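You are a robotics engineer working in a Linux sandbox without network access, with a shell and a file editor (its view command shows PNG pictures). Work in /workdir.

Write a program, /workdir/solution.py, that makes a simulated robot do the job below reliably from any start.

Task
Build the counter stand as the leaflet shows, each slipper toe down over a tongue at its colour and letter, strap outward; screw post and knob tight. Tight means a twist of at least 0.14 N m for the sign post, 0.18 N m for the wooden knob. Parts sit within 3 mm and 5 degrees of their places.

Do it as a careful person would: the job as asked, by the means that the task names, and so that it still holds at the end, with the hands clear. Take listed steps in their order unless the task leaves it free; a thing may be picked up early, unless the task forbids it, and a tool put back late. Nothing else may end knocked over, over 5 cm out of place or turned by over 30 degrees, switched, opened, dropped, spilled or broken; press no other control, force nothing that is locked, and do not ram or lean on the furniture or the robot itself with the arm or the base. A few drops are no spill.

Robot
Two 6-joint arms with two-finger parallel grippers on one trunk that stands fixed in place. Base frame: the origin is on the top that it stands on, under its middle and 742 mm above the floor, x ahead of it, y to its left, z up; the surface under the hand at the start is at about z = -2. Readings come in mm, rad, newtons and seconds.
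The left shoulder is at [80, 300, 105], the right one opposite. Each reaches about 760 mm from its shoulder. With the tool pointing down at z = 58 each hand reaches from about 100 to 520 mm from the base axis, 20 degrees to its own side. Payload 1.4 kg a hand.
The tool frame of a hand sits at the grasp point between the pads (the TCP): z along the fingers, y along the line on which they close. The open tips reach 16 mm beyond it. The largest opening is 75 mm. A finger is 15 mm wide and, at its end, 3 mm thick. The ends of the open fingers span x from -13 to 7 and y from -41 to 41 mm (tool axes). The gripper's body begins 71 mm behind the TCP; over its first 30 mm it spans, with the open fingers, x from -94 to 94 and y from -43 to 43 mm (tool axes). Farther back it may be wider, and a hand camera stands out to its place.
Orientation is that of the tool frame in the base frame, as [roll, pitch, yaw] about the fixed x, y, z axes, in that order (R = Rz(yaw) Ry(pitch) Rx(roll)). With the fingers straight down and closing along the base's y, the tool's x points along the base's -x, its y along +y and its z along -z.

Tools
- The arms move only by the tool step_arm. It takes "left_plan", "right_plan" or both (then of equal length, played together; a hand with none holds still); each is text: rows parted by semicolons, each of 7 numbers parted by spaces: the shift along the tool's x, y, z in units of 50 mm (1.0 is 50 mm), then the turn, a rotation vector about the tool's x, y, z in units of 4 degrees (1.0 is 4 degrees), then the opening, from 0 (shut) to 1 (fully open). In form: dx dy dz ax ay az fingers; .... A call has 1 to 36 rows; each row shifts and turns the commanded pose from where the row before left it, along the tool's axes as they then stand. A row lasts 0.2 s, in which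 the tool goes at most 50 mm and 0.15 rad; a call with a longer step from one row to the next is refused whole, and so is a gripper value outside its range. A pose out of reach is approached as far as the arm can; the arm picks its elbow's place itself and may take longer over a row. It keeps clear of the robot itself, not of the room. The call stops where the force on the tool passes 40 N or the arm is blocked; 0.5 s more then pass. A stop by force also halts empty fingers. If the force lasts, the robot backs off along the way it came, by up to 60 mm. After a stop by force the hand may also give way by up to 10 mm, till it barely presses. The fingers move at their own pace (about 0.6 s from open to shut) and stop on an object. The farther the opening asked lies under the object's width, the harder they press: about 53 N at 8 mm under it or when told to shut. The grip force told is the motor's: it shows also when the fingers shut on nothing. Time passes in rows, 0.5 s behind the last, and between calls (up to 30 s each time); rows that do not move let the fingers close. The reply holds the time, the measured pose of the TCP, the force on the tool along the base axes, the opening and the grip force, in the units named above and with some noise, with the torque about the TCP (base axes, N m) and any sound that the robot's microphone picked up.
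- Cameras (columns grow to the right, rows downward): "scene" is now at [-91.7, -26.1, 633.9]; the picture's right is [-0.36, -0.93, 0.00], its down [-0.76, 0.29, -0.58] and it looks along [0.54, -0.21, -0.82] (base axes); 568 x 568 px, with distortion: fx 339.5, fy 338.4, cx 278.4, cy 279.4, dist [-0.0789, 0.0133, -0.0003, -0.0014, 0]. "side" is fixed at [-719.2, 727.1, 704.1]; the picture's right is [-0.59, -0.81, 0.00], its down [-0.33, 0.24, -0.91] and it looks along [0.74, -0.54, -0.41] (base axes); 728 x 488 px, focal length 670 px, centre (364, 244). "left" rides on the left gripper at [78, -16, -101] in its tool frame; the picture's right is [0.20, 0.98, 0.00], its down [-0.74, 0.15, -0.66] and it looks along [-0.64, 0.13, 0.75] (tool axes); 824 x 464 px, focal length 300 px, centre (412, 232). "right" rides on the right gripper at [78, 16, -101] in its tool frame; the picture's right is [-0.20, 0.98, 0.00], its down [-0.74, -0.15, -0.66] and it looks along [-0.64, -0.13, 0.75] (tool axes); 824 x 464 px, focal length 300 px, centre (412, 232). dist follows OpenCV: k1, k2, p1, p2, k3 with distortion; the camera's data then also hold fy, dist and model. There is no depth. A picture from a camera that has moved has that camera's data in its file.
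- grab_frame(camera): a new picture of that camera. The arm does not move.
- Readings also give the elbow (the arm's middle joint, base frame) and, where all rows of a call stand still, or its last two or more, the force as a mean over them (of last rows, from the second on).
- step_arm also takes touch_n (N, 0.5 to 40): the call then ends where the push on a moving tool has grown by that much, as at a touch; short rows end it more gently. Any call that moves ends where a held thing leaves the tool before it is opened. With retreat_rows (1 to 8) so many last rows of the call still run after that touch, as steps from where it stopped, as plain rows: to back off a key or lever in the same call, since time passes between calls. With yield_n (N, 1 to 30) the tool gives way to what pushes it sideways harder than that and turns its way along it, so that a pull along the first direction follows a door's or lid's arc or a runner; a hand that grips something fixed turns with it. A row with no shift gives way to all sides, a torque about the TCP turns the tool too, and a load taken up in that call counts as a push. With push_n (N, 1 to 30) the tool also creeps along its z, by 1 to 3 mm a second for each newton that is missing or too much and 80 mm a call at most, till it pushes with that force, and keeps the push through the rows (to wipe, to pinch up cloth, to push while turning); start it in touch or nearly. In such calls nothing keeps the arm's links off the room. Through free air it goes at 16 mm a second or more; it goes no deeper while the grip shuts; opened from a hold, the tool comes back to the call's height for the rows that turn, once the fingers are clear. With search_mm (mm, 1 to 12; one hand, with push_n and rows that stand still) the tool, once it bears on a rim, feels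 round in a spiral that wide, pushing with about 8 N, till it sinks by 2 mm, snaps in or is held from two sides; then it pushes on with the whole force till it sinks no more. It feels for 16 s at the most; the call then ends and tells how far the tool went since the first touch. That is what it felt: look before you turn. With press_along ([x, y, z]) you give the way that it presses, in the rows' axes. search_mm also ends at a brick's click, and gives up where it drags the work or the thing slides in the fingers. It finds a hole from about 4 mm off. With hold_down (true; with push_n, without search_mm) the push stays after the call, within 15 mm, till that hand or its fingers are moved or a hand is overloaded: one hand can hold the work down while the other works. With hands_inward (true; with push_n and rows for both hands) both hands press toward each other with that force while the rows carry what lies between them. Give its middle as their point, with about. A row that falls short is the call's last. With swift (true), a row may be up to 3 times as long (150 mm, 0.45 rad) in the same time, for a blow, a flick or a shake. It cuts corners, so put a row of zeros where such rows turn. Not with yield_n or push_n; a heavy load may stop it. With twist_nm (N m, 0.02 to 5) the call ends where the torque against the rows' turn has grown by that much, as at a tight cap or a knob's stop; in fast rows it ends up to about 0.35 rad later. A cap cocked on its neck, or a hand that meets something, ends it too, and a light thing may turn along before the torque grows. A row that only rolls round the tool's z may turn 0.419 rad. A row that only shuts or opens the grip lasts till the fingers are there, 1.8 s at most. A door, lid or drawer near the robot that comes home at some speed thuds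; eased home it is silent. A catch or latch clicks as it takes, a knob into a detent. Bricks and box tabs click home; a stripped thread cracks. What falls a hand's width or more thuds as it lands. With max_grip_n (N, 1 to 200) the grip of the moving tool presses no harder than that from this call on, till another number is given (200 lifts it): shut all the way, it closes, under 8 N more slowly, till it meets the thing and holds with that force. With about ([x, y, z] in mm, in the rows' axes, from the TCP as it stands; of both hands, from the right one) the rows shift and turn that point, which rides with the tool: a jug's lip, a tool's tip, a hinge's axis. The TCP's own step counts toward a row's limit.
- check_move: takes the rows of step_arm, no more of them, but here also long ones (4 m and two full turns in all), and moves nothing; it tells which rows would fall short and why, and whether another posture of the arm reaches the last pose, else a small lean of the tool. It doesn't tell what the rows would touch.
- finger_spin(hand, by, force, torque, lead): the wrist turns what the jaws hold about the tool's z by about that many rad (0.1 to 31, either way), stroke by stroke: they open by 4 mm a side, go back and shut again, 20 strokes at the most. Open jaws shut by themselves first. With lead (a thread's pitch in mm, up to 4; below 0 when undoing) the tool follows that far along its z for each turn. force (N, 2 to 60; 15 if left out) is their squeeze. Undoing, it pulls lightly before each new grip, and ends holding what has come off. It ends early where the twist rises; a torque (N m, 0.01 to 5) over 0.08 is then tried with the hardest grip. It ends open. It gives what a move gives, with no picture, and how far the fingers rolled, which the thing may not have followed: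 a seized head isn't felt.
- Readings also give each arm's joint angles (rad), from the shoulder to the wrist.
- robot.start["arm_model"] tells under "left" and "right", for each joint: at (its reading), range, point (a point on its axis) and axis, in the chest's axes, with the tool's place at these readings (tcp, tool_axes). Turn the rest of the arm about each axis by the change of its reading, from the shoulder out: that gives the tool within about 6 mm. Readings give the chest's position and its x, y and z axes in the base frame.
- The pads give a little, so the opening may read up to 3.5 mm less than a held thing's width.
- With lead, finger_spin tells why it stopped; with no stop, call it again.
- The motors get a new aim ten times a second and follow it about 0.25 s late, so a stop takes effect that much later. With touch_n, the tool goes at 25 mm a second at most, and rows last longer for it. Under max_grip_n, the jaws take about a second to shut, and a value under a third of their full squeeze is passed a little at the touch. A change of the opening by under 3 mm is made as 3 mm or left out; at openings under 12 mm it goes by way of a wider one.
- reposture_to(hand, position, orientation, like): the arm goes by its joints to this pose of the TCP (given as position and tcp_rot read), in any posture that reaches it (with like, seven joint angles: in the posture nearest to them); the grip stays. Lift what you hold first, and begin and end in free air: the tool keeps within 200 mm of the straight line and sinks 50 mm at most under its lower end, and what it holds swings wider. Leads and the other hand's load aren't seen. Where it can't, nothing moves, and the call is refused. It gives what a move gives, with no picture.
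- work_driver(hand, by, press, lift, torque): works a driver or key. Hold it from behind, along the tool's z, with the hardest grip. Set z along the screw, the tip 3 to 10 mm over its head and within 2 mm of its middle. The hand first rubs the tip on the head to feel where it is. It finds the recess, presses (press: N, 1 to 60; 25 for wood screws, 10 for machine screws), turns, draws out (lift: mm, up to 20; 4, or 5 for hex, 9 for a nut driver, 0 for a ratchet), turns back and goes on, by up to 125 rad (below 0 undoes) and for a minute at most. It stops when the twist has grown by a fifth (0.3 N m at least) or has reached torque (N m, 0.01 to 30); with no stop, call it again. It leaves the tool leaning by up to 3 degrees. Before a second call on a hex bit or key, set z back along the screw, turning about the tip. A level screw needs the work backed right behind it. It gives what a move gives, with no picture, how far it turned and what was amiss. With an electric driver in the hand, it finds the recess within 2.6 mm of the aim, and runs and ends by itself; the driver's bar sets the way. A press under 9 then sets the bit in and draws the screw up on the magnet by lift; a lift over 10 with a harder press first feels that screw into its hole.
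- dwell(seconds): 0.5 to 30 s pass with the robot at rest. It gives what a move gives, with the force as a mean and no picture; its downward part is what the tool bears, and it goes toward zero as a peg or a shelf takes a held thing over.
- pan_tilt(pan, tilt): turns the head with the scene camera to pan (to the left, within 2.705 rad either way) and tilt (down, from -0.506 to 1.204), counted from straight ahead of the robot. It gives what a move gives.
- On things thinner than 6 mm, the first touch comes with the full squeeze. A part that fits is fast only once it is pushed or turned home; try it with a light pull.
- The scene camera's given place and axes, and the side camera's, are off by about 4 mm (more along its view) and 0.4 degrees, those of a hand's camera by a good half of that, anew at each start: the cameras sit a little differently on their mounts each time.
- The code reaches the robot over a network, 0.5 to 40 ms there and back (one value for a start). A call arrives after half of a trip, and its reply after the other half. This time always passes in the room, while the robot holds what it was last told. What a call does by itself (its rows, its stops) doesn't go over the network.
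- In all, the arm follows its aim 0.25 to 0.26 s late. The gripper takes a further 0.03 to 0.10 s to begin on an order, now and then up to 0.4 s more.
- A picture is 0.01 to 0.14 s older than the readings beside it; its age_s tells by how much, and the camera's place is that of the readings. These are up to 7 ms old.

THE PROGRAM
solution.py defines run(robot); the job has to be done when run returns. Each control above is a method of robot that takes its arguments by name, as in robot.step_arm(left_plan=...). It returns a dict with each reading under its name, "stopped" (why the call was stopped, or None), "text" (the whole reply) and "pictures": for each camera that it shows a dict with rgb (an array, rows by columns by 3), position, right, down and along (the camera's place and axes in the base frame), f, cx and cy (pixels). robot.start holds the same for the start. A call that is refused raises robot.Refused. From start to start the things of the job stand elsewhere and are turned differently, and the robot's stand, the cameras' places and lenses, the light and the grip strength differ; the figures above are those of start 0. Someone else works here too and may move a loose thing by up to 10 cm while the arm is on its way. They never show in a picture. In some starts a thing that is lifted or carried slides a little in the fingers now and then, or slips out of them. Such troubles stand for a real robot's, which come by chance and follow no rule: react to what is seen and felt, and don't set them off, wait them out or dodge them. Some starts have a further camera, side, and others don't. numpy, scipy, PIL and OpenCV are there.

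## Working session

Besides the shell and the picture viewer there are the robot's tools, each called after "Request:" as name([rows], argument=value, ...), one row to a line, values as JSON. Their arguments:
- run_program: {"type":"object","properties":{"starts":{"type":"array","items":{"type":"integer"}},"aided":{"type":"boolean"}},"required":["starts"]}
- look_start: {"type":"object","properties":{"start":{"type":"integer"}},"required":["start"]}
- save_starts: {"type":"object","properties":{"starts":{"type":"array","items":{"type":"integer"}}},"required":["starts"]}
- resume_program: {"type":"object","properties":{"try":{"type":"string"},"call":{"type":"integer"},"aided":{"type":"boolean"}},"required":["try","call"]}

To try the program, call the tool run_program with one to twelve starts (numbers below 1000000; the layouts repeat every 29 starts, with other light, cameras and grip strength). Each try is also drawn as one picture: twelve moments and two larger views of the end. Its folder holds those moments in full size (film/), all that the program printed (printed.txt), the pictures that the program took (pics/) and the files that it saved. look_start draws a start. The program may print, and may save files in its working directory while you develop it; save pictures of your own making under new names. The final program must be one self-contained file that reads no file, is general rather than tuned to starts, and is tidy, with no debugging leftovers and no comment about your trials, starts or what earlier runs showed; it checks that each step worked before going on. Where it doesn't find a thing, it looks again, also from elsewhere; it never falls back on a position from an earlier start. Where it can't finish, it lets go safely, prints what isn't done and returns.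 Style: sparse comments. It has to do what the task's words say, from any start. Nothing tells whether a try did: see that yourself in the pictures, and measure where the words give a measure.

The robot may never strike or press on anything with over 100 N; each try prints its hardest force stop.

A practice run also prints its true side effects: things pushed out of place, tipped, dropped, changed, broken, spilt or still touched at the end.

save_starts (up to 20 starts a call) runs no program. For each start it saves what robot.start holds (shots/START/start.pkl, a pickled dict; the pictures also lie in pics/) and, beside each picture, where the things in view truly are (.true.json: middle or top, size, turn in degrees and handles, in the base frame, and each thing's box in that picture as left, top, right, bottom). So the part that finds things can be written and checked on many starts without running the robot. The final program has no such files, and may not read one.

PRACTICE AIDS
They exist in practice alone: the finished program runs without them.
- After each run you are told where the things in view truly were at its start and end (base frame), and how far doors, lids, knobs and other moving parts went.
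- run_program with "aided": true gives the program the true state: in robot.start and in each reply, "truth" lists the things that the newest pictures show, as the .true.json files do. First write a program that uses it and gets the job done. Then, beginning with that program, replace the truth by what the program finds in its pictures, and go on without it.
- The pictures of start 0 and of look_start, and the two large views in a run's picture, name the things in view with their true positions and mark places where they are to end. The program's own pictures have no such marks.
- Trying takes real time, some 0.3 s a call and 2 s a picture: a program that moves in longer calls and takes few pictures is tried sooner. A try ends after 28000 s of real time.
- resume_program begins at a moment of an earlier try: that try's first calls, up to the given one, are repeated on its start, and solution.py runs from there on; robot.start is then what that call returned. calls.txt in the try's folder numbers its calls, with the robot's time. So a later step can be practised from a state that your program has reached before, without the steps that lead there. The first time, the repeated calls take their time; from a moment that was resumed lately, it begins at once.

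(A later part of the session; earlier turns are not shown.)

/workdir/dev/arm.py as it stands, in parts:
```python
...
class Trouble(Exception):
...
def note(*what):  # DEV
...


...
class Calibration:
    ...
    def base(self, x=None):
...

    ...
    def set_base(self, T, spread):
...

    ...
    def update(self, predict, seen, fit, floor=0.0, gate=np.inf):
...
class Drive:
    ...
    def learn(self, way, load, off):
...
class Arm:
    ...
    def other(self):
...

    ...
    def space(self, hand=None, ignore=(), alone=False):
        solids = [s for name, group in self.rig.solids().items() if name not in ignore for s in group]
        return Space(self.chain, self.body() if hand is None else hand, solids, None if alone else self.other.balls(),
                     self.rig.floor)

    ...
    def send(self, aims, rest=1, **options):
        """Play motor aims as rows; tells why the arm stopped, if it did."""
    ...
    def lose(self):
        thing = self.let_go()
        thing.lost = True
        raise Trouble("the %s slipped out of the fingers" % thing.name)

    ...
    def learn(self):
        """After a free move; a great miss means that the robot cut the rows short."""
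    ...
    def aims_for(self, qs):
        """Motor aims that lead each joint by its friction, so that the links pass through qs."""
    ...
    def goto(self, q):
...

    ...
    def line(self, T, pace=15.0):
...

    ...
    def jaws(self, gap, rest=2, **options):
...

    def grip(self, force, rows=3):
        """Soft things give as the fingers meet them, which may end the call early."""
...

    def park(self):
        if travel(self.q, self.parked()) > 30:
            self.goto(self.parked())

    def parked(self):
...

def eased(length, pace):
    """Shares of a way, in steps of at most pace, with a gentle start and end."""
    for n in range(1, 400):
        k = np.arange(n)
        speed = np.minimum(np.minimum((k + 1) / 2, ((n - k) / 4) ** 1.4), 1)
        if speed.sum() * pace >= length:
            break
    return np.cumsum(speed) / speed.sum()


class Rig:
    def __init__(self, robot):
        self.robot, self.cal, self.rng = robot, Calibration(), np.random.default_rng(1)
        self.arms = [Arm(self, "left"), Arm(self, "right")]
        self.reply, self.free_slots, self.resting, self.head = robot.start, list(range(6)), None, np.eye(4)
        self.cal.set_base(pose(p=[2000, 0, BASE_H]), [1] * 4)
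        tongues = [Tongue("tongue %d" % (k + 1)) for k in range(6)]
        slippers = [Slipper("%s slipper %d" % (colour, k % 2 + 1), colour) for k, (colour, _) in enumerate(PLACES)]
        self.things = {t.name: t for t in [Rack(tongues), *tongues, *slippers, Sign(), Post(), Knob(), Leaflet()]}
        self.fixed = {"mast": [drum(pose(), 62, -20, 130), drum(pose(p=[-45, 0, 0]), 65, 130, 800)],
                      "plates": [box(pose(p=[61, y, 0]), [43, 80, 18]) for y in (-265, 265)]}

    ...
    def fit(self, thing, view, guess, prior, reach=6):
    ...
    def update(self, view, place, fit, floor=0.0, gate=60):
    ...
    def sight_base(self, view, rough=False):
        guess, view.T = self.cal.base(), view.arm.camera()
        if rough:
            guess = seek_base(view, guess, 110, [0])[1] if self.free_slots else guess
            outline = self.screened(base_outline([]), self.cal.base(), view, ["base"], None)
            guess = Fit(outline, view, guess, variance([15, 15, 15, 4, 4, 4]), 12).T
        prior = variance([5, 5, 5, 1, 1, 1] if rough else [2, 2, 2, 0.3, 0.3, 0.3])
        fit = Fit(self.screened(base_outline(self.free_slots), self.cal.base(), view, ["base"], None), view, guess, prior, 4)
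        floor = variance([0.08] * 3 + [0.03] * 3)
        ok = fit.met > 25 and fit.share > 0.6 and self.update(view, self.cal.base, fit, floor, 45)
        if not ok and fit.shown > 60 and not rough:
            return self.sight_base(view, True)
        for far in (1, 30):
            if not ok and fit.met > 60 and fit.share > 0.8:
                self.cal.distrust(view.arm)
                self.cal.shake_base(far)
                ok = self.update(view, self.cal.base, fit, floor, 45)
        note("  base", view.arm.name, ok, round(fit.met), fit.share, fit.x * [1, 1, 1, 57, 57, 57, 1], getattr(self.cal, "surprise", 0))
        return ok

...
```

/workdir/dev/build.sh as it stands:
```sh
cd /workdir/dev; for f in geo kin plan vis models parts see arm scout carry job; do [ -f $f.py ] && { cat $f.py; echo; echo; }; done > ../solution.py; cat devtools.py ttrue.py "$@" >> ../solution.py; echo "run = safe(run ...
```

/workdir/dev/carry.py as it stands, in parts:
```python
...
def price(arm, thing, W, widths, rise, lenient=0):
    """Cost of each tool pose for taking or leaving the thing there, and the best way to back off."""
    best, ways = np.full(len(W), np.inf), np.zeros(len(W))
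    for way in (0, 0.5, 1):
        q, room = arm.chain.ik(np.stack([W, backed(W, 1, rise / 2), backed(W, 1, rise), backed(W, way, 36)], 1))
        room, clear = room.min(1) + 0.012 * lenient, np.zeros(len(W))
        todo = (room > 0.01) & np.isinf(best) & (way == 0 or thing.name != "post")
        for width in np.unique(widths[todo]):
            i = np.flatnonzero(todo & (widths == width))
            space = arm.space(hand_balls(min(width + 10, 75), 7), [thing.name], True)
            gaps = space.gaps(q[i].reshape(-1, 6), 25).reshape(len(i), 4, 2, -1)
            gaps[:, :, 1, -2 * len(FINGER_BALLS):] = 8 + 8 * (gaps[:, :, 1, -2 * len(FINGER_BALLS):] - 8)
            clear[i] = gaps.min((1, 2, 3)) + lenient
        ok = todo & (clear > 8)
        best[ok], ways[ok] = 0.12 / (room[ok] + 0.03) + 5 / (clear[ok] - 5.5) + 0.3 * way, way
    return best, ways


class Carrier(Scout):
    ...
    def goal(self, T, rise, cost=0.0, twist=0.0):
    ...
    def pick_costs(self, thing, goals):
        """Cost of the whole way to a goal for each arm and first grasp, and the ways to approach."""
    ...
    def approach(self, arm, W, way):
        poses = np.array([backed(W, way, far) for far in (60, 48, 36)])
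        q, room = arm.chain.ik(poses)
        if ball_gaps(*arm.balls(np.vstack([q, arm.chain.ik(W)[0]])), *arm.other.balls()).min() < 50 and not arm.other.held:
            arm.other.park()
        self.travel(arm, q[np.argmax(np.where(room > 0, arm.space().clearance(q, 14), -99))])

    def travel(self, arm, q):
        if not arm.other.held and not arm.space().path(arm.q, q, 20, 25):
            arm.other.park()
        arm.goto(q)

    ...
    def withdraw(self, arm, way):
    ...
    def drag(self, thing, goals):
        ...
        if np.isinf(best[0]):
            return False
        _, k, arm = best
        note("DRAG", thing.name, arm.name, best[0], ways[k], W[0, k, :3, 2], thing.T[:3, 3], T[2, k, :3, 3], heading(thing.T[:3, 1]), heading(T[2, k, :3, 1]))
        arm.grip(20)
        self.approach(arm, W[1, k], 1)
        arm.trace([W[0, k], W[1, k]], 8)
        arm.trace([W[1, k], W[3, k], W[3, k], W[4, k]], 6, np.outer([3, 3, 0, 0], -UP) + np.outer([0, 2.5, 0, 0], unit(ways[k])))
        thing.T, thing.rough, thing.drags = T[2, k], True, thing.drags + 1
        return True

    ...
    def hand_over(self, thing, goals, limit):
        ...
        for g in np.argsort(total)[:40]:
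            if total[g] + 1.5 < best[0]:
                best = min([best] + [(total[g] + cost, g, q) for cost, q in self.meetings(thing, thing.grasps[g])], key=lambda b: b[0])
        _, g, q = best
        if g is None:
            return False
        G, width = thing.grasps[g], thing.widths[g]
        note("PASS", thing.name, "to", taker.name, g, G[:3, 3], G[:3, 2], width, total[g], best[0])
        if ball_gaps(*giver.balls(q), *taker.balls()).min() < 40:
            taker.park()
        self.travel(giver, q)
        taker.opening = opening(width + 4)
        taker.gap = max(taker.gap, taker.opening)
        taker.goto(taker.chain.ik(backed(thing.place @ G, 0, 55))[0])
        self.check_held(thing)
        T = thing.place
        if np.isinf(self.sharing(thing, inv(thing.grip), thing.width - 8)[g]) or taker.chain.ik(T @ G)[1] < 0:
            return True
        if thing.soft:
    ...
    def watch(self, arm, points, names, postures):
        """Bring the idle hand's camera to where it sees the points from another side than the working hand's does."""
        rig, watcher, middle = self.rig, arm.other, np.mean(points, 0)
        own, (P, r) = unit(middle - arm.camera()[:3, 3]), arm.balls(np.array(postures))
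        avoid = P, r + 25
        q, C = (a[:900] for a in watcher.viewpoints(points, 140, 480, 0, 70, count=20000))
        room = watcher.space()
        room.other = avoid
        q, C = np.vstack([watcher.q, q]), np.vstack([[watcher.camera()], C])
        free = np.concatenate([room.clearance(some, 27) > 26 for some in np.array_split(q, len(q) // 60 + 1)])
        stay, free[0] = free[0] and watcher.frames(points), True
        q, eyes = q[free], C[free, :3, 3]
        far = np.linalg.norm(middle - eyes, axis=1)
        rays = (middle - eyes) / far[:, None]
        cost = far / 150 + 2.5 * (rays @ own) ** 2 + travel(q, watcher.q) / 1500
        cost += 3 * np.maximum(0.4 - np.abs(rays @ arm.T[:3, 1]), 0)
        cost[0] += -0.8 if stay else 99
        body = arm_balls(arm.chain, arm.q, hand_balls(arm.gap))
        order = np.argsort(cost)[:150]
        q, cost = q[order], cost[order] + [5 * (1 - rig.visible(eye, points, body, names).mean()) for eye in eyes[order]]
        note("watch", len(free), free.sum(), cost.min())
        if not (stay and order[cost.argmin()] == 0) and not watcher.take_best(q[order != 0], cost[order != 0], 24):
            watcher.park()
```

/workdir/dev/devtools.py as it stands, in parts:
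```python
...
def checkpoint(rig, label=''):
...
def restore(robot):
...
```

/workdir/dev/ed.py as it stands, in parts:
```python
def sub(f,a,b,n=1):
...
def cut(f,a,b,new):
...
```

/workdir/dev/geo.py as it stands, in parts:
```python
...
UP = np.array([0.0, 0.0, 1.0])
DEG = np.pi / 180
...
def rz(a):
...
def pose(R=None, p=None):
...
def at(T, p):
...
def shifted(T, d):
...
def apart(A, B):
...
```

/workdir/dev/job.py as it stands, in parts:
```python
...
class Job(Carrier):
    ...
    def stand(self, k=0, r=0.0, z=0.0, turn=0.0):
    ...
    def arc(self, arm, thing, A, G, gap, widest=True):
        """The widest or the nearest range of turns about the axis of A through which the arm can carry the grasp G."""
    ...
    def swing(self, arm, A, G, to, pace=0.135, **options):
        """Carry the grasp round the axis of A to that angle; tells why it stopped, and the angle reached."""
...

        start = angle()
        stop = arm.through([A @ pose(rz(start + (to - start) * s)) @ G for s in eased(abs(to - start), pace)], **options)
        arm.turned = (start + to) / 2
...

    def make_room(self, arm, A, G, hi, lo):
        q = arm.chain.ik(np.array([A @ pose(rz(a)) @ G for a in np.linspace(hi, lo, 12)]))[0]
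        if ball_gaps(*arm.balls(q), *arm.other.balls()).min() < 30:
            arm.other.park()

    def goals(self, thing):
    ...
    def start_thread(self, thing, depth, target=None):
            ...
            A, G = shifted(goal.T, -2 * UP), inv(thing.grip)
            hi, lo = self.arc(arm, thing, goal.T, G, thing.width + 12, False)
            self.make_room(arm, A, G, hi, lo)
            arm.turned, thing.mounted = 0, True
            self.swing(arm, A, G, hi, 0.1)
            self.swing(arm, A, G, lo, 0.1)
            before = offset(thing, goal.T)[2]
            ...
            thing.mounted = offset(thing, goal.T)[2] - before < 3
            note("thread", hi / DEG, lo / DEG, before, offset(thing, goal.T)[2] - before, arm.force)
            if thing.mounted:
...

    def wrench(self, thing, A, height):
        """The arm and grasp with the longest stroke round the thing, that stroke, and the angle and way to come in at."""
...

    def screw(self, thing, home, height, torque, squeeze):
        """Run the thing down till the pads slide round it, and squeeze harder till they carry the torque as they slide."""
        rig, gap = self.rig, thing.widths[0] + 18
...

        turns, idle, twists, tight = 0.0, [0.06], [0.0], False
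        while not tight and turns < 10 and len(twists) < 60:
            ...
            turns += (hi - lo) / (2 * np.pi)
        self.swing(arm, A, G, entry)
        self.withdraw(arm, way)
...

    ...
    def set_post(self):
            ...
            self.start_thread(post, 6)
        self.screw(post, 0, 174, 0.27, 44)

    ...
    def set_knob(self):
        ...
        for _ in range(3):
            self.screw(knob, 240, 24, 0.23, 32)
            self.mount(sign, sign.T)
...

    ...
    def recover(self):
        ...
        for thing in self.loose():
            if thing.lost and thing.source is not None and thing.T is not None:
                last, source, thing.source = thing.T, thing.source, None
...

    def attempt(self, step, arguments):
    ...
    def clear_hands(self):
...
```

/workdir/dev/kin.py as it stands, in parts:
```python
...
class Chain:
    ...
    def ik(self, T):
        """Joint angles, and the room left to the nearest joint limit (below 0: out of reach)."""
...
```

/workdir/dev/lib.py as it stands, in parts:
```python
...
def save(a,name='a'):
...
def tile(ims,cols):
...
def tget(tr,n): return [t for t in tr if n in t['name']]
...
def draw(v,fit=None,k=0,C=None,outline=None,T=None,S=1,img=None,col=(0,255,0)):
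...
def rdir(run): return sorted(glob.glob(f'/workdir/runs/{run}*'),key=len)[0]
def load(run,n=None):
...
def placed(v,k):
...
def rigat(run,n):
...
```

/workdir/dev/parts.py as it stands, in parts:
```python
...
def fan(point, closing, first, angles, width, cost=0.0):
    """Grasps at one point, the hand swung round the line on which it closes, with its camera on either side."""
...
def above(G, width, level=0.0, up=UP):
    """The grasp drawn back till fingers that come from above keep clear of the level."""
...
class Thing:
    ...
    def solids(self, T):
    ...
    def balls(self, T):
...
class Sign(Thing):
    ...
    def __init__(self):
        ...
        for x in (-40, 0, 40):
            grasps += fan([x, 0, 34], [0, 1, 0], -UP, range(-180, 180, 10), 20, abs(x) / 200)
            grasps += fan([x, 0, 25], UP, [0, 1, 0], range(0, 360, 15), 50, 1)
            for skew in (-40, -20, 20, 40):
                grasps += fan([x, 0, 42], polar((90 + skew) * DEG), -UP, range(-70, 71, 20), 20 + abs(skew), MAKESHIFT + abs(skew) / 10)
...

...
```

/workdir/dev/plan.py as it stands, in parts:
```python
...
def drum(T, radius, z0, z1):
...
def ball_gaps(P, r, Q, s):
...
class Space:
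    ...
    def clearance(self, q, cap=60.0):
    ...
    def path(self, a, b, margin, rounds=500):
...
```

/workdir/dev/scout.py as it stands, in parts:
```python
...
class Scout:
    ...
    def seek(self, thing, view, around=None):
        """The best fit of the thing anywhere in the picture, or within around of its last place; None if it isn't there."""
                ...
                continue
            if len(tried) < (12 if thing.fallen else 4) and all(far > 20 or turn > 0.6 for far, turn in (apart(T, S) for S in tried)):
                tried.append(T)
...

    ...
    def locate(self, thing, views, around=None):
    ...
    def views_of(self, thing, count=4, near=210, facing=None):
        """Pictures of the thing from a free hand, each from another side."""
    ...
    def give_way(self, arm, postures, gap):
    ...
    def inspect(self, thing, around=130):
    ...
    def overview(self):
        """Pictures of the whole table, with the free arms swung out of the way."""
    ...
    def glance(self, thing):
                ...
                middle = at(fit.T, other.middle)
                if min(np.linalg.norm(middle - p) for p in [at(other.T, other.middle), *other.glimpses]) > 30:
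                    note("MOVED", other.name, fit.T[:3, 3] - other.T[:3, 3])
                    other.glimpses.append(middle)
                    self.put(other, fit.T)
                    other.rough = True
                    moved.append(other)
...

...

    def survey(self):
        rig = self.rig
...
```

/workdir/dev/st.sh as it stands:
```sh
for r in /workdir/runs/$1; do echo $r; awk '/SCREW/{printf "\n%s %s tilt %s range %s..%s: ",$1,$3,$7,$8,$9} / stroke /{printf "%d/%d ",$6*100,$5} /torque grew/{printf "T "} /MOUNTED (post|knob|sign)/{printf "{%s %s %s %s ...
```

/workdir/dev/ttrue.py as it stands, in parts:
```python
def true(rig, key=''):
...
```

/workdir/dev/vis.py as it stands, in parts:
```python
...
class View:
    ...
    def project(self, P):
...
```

View /workdir/v/a.jpg

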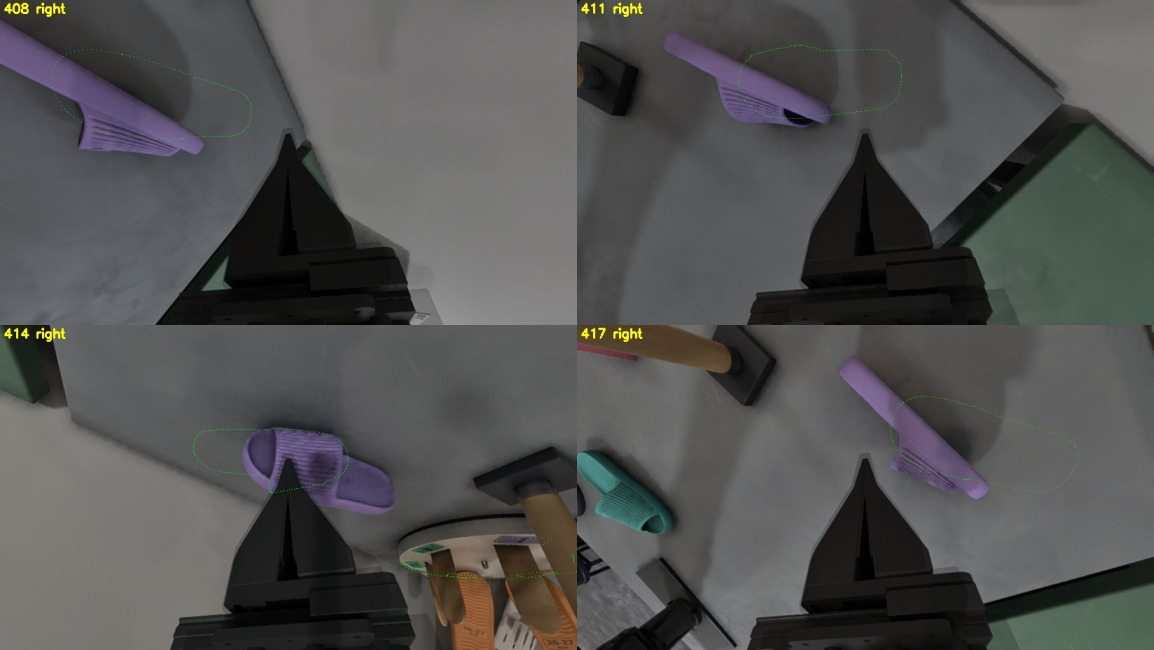

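```bash
cd /workdir/dev
cat > e.py <<'E'
from ed import *
sub('arm.py','''def eased(length, pace):''','''def eased(length, pace, ramp=2):''')
sub('arm.py','(k + 1) / 2, ((n','(k + 1) / ramp, ((n')
sub('arm.py','''    def park(self):
        if travel(self.q, self.parked()) > 30:
            self.goto(self.parked())
''','''    def park(self, postures=()):
        """Fold up and outward, leaning farther out where the other arm would come near in these postures."""
        q, space = self.parked() + np.outer([0, 0.4, 0.75], [0, 1, -1, 0, 0, 0]), self.space()
        space.other = self.other.balls(np.vstack([self.other.q, np.reshape(postures, (-1, 6))]))
        q = q[np.argmax(space.clearance(q, 30))]
        if travel(self.q, q) > 30:
            self.goto(q)
''')
sub('arm.py','''if name not in ignore for s in group]
''','''if name not in ignore for s in group]
        solids.append(drum(pose(p=self.other.chain.foot), 60, -20, 170))
''')
sub('arm.py','fit.met > 60 and fit.share > 0.8:','fit.met > 60 and fit.share > (0.68 if far == 1 else 0.8):')
sub('scout.py','''            arm.other.park()

    def loose''','''            arm.other.park(postures)

    def loose''')
sub('carry.py','''        if ball_gaps(*arm.balls(np.vstack([q, arm.chain.ik(W)[0]])), *arm.other.balls()).min() < 50 and not arm.other.held:
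            arm.other.park()
''','''        self.give_way(arm, np.vstack([q, arm.chain.ik(W)[0]]), 50)
''')
sub('carry.py','''        if not arm.other.held and not arm.space().path(arm.q, q, 20, 25):
            arm.other.park()
''','''        self.give_way(arm, q, 25)
        if not arm.space().path(arm.q, q, 20, 25):
            self.give_way(arm, q, np.inf)
''')
sub('carry.py','''        if ball_gaps(*giver.balls(q), *taker.balls()).min() < 40:
            taker.park()
''','''        self.give_way(giver, q, 40)
''')
sub('carry.py','watcher.park()','watcher.park(postures)')
sub('carry.py','''+ 0.3 * way, way
''','''+ 0.3 * way + 2 * np.maximum(q[ok, 0, 1] - 0.7, 0), way
''')
sub('carry.py','thing.T, thing.rough, thing.drags = T[2, k], True, thing.drags + 1','thing.T, thing.rough, thing.fallen, thing.drags = T[2, k], True, True, thing.drags + 1')
sub('job.py','''        q = arm.chain.ik(np.array([A @ pose(rz(a)) @ G for a in np.linspace(hi, lo, 12)]))[0]
        if ball_gaps(*arm.balls(q), *arm.other.balls()).min() < 30:
            arm.other.park()
''','''        self.give_way(arm, arm.chain.ik(np.array([A @ pose(rz(a)) @ G for a in np.linspace(hi, lo, 12)]))[0], 30)
''')
sub('job.py','for s in eased(abs(to - start), pace)]','for s in eased(abs(to - start), pace, 5 if options else 2)]')
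sub('job.py','''            hi, lo = self.arc(arm, thing, goal.T, G, thing.width + 12, False)
            self.make_room(arm, A, G, hi, lo)
            arm.turned, thing.mounted = 0, True
            self.swing(arm, A, G, hi, 0.1)
''','''            lo = max(self.arc(arm, thing, shifted(goal.T, z * UP), G, thing.width + 12, False)[1] for z in (0, 8))
            self.make_room(arm, A, G, 0, lo)
            arm.turned, thing.mounted = 0, True
''')
sub('job.py','note("thread", hi / DEG, lo / DEG','note("thread", lo / DEG')
sub('job.py','''    def screw(self, thing, home, height, torque, squeeze):
        """Run the thing down till the pads slide round it, and squeeze harder till they carry the torque as they slide."""''','''    def screw(self, thing, home, height, torque):
        """Run the thing down in quick strokes, tighten it slowly, and try whether it then stands the torque."""''')
cut('job.py','''        turns, idle, twists, tight =''','''        self.swing(arm, A, G, entry)''','''        def stroke(length, pace, limit):
            self.swing(arm, A, G, hi)
            arm.learn()
            arm.grip(200, 2)
            if abs(arm.gap - thing.widths[0]) > 6:
                raise Trouble("the fingers miss the %s" % thing.name)
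            stop, reached = self.swing(arm, A, G, max(hi - length, lo), pace, twist_nm=limit)
            note("stroke", turns, limit, stop and stop[:17], (hi - reached) / DEG, arm.gap, arm.torque, arm.force)
            arm.jaws(gap)
            return "torque" in (stop or ""), hi - reached

        turns, tight = 0.0, False
        while not tight and turns < 10:
            A = self.stand(z=max(home, start - 1.25 * turns))
            stopped, angle = stroke(np.pi, 0.135, torque + 0.03)
            turns += max(angle, 1) / (2 * np.pi)
            if stopped:
                stroke(30 * DEG, 0.03, 0.3)
                stopped, angle = stroke(25 * DEG, 0.03, torque + 0.04)
                tight = stopped and angle < 12 * DEG
''')
sub('job.py','0, 174, 0.27, 44)','0, 174, 0.14)')
sub('job.py','240, 24, 0.23, 32)','240, 24, 0.18)')
sub('job.py',' and thing.source is not None and thing.T is not None:',' and thing.source is not None:')
sub('scout.py','''            if len(tried) <''','''            if around and thing.seats and apart(T, thing.T)[1] > np.pi / 2:
                continue
            if len(tried) <''')
sub('scout.py','''*other.glimpses]) > 30:
''','''*other.glimpses]) > 30:
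                    stay = self.seek(other, view, 22)
                    if stay and stay.value > 0.75 * fit.value:
                        continue
''')
cut('scout.py','''        thing.lost = True
        if thing.T is not None and self.inspect(thing, 250)''','''    def survey''','''        last, thing.lost = thing.T, True
        thing.fallen = self.rig.table is not None and not isinstance(thing, Rack)
        if last is not None and (self.inspect(thing, 250) or self.locate(thing, self.overview()) and self.inspect(thing)):
            return
        spots = np.array([[x, y, self.rig.floor] for x in (100, 400) for y in (-540, -320, -100, 100, 320, 540)])
        first = [0, 700 * np.sign(self.rig.cal.base()[1, 3]), 0] if last is None else last[:3, 3]
        for spot in sorted(spots, key=lambda p: np.linalg.norm(p - first)):
            thing.T, thing.lost = pose(p=spot) @ thing.rests[-1], True
            if self.locate(thing, list(self.views_of(thing, 1, 360))) and self.inspect(thing):
                return
        thing.T, thing.lost = last, True
        raise Trouble("the %s is nowhere to be seen" % thing.name)

''')
sub('arm.py','''        self.cal.set_base(pose(p=[2000''','''        self.table = None
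        self.cal.set_base(pose(p=[2000''')
sub('parts.py','''            for skew in (-40''','''            for up in (np.array([0, s, 0.0]) for s in (1, -1)):
                grasps += [(above(G, 50, -10, up), 50, 1.5) for G, _, _ in fan([x, 0, 25], UP, -up, range(-70, 71, 10), 50)]
            for skew in (-40''')
sub('parts.py','20, abs(x) / 200)','20, abs(x) / 80)')
E
python3 e.py; cat see.py | sed -n 1,60p; cat > q.py <<'E'
from lib import *
rig,job=rigat('028_start34',728); s=rig.things['sign']; print(s.T)
t=time.time(); c=job.pick_costs(s,job.goals(s))[0]; print(c.min(1),time.time()-t)
ims=[]
for f in sorted(glob.glob(rdir('028_start34')+'/views/07[1-3]*.pkl')):
    v=load(f)
    if v.d['cam']=='scene': continue
    T=placed(v,'sign'); im=draw(v,outline=s.outline,T=T); c=v.project(at(s.T,s.middle)).astype(int)
    cv2.circle(im,tuple(v.project(at(T,[0,0,55])).astype(int)),4,(255,255,0),-1); c=np.clip(c,110,[v.w-110,v.h-110])
    ims.append(im[c[1]-110:c[1]+110,c[0]-110:c[0]+110])
save(tile(ims[:6],6))
E
python3 q.py; grep "sign text" ../runs/028_start34/log.txt
```

```text
def top_view(view, name, T, half, cell):
    g = np.arange(-half, half + cell / 2, cell)
    X, Y = np.meshgrid(g, g)
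    C = at(inv(view.T) @ T, np.stack([X, Y, 0 * X], -1))
    uv = view.pixels(C)
    return sample(view.map(name), uv), view.shows(uv) & (C[..., 2] > 30)


def label_stamp(colour, turn, cell):
    n = int(130 / cell)
    stamp = np.zeros((2 * n + 1, 2 * n + 1), np.float32)
    for pad, value in ((7, -0.7), (0, 1)):
        for k in range(6):
            if PLACES[k][0] == colour:
                P = [[94 - pad, -24 - pad, 0], [118 + pad, -24 - pad, 0], [118 + pad, 24 + pad, 0], [94 - pad, 24 + pad, 0]]
                P = at(pose(rz(turn + k * 60 * DEG)), P)[:, :2] / cell + n
                cv2.fillConvexPoly(stamp, (P * 16).round().astype(np.int32), value, shift=4)
    return stamp


def seek_base(view, T, half, turns, cell=3.0):
    """Best match of the six labels in the plane of T, within half of its origin."""
    tops = {c: np.multiply(*top_view(view, c, T, half + 130, cell)) for c in ("purple", "teal", "orange")}
    best = (-1, T)
    for turn in turns:
        score = sum(np.sqrt(np.maximum(cv2.matchTemplate(top, label_stamp(c, turn, cell), cv2.TM_CCORR), 0))
                    for c, top in tops.items()) * cell / (3 * 48)
        _, peak, _, where = cv2.minMaxLoc(score)
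        if peak > best[0]:
            x, y = (np.array(where) + int(130 / cell)) * cell - half - 130
            best = (peak, T @ pose(rz(turn), [x, y, 0]))
    return best


def seek_leaflet(view, floor, rng):
    """Pose of the leaflet's foot, by its title and figures."""
    P = np.mgrid[0:1, -205:206:10, 5:300:10].reshape(3, -1).T
    ink = np.any([(P[:, 1] > a) & (P[:, 1] < b) & (P[:, 2] > c) & (P[:, 2] < d) for a, b, c, d in LEAFLET_INK], 0)
    P, dark = at(LEAFLET_LEAN, P), view.map("dark")
    dark = np.minimum(cv2.morphologyEx(dark, cv2.MORPH_TOPHAT, np.ones((31, 31))), 0.9)

    def scores(X, some, blur):
        uv = view.project(P[some] @ spin(2, -X[:, 2]) + np.column_stack([X[:, :2], np.full(len(X), floor)])[:, None])
        seen = sample(cv2.GaussianBlur(dark, (0, 0), blur), uv) * view.shows(uv)
        return seen[:, ink[some]].mean(1) - 0.5 * seen[:, ink[some]].std(1) - seen[:, ~ink[some]].mean(1)

    few = np.r_[np.flatnonzero(ink)[::7], np.flatnonzero(~ink)[::31]]
    X = np.mgrid[300:800:16, -800:800:16, -0.6:0.61:0.08].reshape(3, -1).T
    value = np.concatenate([scores(part, few, 3) for part in np.array_split(X, 8)])
    for size in (1, 0.6, 0.3, 0.15):
        X = np.repeat(X[np.argsort(-value)[:30]], 20, 0) + rng.normal(size=(600, 3)) * [9, 9, 0.05] * size
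        value = scores(X, slice(None), 1 + 1.5 * size)
    x, y, turn = X[value.argmax()]
    return value.max(), pose(rz(turn), [x, y, floor])


def stencil(view, thing, T):
    """Weights of the pixels in and round the thing's silhouette, and the place of their corner in the picture."""
    loops = [view.project(at(T, P)) for colour, P in thing.pieces if colour]
    lo, hi = (np.clip(f(np.vstack(loops), 0), -150, [view.w + 150, view.h + 150]) for f in (np.min, np.max))
[[  0.98   0.    -0.19 252.28]
 [ -0.19  -0.    -0.98 159.65]
 [ -0.     1.    -0.     2.41]
 [  0.     0.     0.     1.  ]]
[4.16 4.  ] 2.2028064727783203
1361.8 sign text 0.26 0.22
1372.7 sign text 0.26 0.34
1387.7 sign text 0.32 0.25
1398.2 sign text 0.34 0.25
1407.0 sign text 0.36 0.27
```

View /workdir/v/a.jpg

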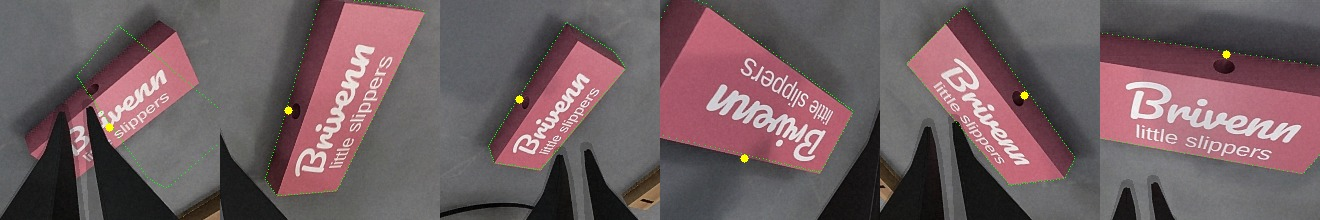

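```bash
cd /workdir/dev; cat > t17.py <<'E'
_follow, _DROPPED = Arm.follow, set()
def _follow2(self, way):
    t = self.held
    if t and type(t) not in _DROPPED:
        _DROPPED.add(type(t))
        qs = np.vstack([np.linspace(a, b, int(travel(a, b) / 40) + 2)[1:] for a, b in zip(way, way[1:])])
        self.send(self.aims_for(qs[:int(len(qs) * self.rig.rng.uniform(.25, .8)) + 1]))
        note('TEST DROP', t.name, at(t.place, t.middle))
        self.jaws(t.width + 20); self.jaws(0); self.lose()
    return _follow(self, way)
Arm.follow = _follow2

def breakaway(job, thing, home, height):
    rig = job.rig; A = job.stand(z=home); gap = thing.widths[0] + 18
    arm, G, hi, lo, entry, way = job.wrench(thing, job.stand(z=home + 1), height)
    job.make_room(arm, A, G, hi, lo); arm.opening, arm.turned = gap, entry
    job.approach(arm, A @ pose(rz(entry)) @ G, way); arm.line(A @ pose(rz(entry)) @ G, 10)
    a = (hi + lo) / 2 - 20 * DEG
    job.swing(arm, A, G, a); arm.grip(200, 2)
    for k in range(1, 11):
        job.swing(arm, A, G, a + k * 4 * DEG, .03); rig.robot.grab_frame(camera=arm.name)
        note('BREAK', thing.name, (arm.turned - a) / DEG, arm.torque[2], *[t['yaw'] for t in tget('post') + tget('knob')])
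    arm.jaws(gap); job.swing(arm, A, G, entry); job.withdraw(arm, way)

def run(robot):
    rig = restore(robot) if '_CP' in globals() else Rig(robot)
    job = Job(rig); done = getattr(rig, 'done', 0); th = rig.things
    job.tongues, job.slippers = ({k: th[n] for k, n in d.items()} for d in getattr(rig, 'jobstate', ({}, {})))
    steps = [('look', job.survey, ()), ('tongue', job.set_tongue, (2,)), ('teal', job.set_slipper, (2,)), ('post', job.set_post, ()),
             ('post', breakaway, (job, th['post'], 0, 174)), ('post', job.set_post, ()), ('sign', job.set_sign, ()), ('knob', job.set_knob, ()),
             ('knob', breakaway, (job, th['knob'], 240, 24))]
    if done: _DROPPED.update(rig.dropped and [globals()[n] for n in rig.dropped] or [])
    for i, (name, step, a) in enumerate(steps):
        if i < done: continue
        rig.tag, rig.done, rig.jobstate = name, i, [{k: t.name for k, t in d.items()} for d in (job.tongues, job.slippers)]
        rig.dropped = [t.__name__ for t in _DROPPED]
        checkpoint(rig, '%s cpu %d' % (name, time.process_time()))
        if name == 'teal' and not job.tongues[2].mounted: continue
        reason = job.attempt(step, a)
        true(rig, name)
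        if reason: print('STOP', name, reason); job.clear_hands()
        if reason and i > 2: break
    job.clear_hands(); note('END'); true(rig)
E
sh build.sh t17.py
```

```text
(no output)
```

Request:
run_program(starts=[35,47,38], aided=true)

```text
start 35: the program ran to its end; ended at 579 s after 341 calls; force stops 0; side effects: none; picture: runs/029_start35/film.png
truly, at the start (base frame, mm): stand base middle [376.0, 105.0, 14.0], turned -90.0 degrees; small orange right-foot slipper middle [366.0, -208.0, 18.0], turned 2.0 degrees; small orange left-foot slipper middle [490.0, 437.0, 18.0], turned -176.0 degrees; small purple right-foot slipper middle [194.0, 447.0, 18.0], turned 89.0 degrees; small purple left-foot slipper middle [509.0, -249.0, 18.0], turned -13.0 degrees; small teal right-foot slipper middle [90.0, -116.0, 18.0], turned -83.0 degrees; small teal left-foot slipper middle [350.0, 491.0, 18.0], turned 169.0 degrees; wooden tongue middle [283.0, 288.0, 60.0], turned -90.0 degrees; wooden tongue middle [317.0, 287.0, 60.0], turned -90.0 degrees; wooden tongue middle [357.0, 287.0, 60.0], turned -90.0 degrees; wooden tongue middle [403.0, 287.0, 60.0], turned -90.0 degrees; wooden tongue middle [443.0, 287.0, 60.0], turned -90.0 degrees; wooden tongue middle [477.0, 286.0, 60.0], turned -90.0 degrees; stand sign middle [612.0, -95.0, 19.0], turned -109.0 degrees; sign post middle [581.0, 29.0, 133.0], turned -117.0 degrees; wooden knob middle [181.0, -25.0, 8.0], turned 99.0 degrees
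truly, at the end (base frame, mm): stand base middle [376.0, 105.0, 14.0], turned -90.0 degrees; small orange right-foot slipper middle [366.0, -208.0, 18.0], turned 2.0 degrees; small orange left-foot slipper middle [490.0, 437.0, 18.0], turned -176.0 degrees; small purple right-foot slipper middle [194.0, 447.0, 18.0], turned 89.0 degrees; small purple left-foot slipper middle [509.0, -249.0, 18.0], turned -13.0 degrees; small teal right-foot slipper middle [455.0, 158.0, 101.0], turned -61.0 degrees; small teal left-foot slipper middle [350.0, 491.0, 18.0], turned 169.0 degrees; wooden tongue middle [283.0, 288.0, 60.0], turned -90.0 degrees; wooden tongue middle [317.0, 287.0, 60.0], turned -90.0 degrees; wooden tongue middle [449.0, 148.0, 61.0], turned -60.0 degrees; wooden tongue middle [403.0, 287.0, 60.0], turned -90.0 degrees; wooden tongue middle [443.0, 286.0, 60.0], turned -90.0 degrees; wooden tongue middle [477.0, 286.0, 60.0], turned -90.0 degrees; stand sign middle [612.0, -95.0, 19.0], turned -109.0 degrees; sign post middle [201.0, -48.0, 6.0], turned 47.0 degrees; wooden knob middle [157.0, -45.0, 8.0], turned 92.0 degrees
STOP post neither hand can take the post

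start 47: the program ran to its end; ended at 694 s after 434 calls; force stops 0; side effects: none; picture: runs/029_start47/film.png
truly, at the start (base frame, mm): stand base middle [375.0, 205.0, 15.0], turned -98.0 degrees; small orange right-foot slipper middle [368.0, -142.0, 19.0], turned 6.0 degrees; small orange left-foot slipper middle [492.0, 510.0, 19.0], turned -178.0 degrees; small purple right-foot slipper middle [136.0, 597.0, 19.0], turned 3.0 degrees; small purple left-foot slipper middle [578.0, -195.0, 19.0], turned 92.0 degrees; small teal right-foot slipper middle [258.0, -113.0, 19.0], turned 1.0 degrees; small teal left-foot slipper middle [398.0, 581.0, 19.0], turned -180.0 degrees; wooden tongue middle [196.0, 446.0, 62.0], turned -100.0 degrees; wooden tongue middle [229.0, 440.0, 62.0], turned -100.0 degrees; wooden tongue middle [269.0, 433.0, 62.0], turned -100.0 degrees; wooden tongue middle [314.0, 425.0, 62.0], turned -100.0 degrees; wooden tongue middle [354.0, 418.0, 62.0], turned -100.0 degrees; wooden tongue middle [387.0, 412.0, 62.0], turned -100.0 degrees; stand sign middle [276.0, 16.0, 20.0], turned -177.0 degrees; sign post middle [580.0, 118.0, 135.0], turned -128.0 degrees; wooden knob middle [131.0, 55.0, 9.0], turned -2.0 degrees
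truly, at the end (base frame, mm): stand base middle [375.0, 205.0, 15.0], turned -98.0 degrees; small orange right-foot slipper middle [375.0, -142.0, 19.0], turned 2.0 degrees; small orange left-foot slipper middle [492.0, 510.0, 19.0], turned -178.0 degrees; small purple right-foot slipper middle [136.0, 597.0, 19.0], turned 3.0 degrees; small purple left-foot slipper middle [578.0, -195.0, 19.0], turned 92.0 degrees; small teal right-foot slipper middle [459.0, 224.0, 103.0], turned -67.0 degrees; small teal left-foot slipper middle [398.0, 581.0, 19.0], turned -180.0 degrees; wooden tongue middle [196.0, 446.0, 62.0], turned -100.0 degrees; wooden tongue middle [229.0, 440.0, 62.0], turned -100.0 degrees; wooden tongue middle [452.0, 232.0, 64.0], turned -68.0 degrees; wooden tongue middle [314.0, 425.0, 62.0], turned -100.0 degrees; wooden tongue middle [353.0, 418.0, 62.0], turned -100.0 degrees; wooden tongue middle [384.0, 412.0, 61.0], turned -100.0 degrees; stand sign middle [274.0, 52.0, 5.0], turned -178.0 degrees; sign post middle [391.0, 289.0, 36.0], turned -28.0 degrees; wooden knob middle [131.0, 55.0, 9.0], turned -2.0 degrees
STOP post neither hand can take the post

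start 38: the program ran to its end; ended at 1473 s after 740 calls; force stops 0; side effects: none; picture: runs/029_start38/film.png
truly, at the start (base frame, mm): stand base middle [400.0, 150.0, 10.0], turned -6.0 degrees; small orange right-foot slipper middle [317.0, -100.0, 14.0], turned -6.0 degrees; small orange left-foot slipper middle [526.0, 629.0, 14.0], turned 175.0 degrees; small purple right-foot slipper middle [306.0, 643.0, 14.0], turned -20.0 degrees; small purple left-foot slipper middle [526.0, -219.0, 14.0], turned 19.0 degrees; small teal right-foot slipper middle [141.0, -118.0, 14.0], turned 101.0 degrees; small teal left-foot slipper middle [409.0, 548.0, 14.0], turned -177.0 degrees; wooden tongue middle [309.0, 399.0, 56.0], turned -110.0 degrees; wooden tongue middle [341.0, 388.0, 56.0], turned -110.0 degrees; wooden tongue middle [376.0, 375.0, 56.0], turned -110.0 degrees; wooden tongue middle [422.0, 359.0, 56.0], turned -110.0 degrees; wooden tongue middle [459.0, 345.0, 56.0], turned -110.0 degrees; wooden tongue middle [491.0, 333.0, 56.0], turned -110.0 degrees; stand sign middle [178.0, 65.0, 15.0], turned -23.0 degrees; sign post middle [579.0, 23.0, 130.0], turned -57.0 degrees; wooden knob middle [190.0, 180.0, 4.0], turned 129.0 degrees
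truly, at the end (base frame, mm): stand base middle [400.0, 150.0, 10.0], turned -6.0 degrees; small orange right-foot slipper middle [316.0, -104.0, 14.0], turned -6.0 degrees; small orange left-foot slipper middle [526.0, 629.0, 14.0], turned 175.0 degrees; small purple right-foot slipper middle [306.0, 643.0, 14.0], turned -20.0 degrees; small purple left-foot slipper middle [529.0, -222.0, 14.0], turned 19.0 degrees; small teal right-foot slipper middle [375.0, 239.0, 95.0], turned 28.0 degrees; small teal left-foot slipper middle [409.0, 548.0, 14.0], turned -177.0 degrees; wooden tongue middle [309.0, 399.0, 56.0], turned -110.0 degrees; wooden tongue middle [341.0, 388.0, 56.0], turned -110.0 degrees; wooden tongue middle [369.0, 229.0, 58.0], turned -156.0 degrees; wooden tongue middle [422.0, 359.0, 56.0], turned -110.0 degrees; wooden tongue middle [459.0, 345.0, 56.0], turned -110.0 degrees; wooden tongue middle [491.0, 334.0, 56.0], turned -110.0 degrees; stand sign middle [294.0, -4.0, 10.0], turned -8.0 degrees; sign post middle [400.0, 150.0, 144.0], turned 75.0 degrees; wooden knob middle [190.0, 180.0, 4.0], turned 129.0 degrees
STOP sign neither hand can take the sign
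```

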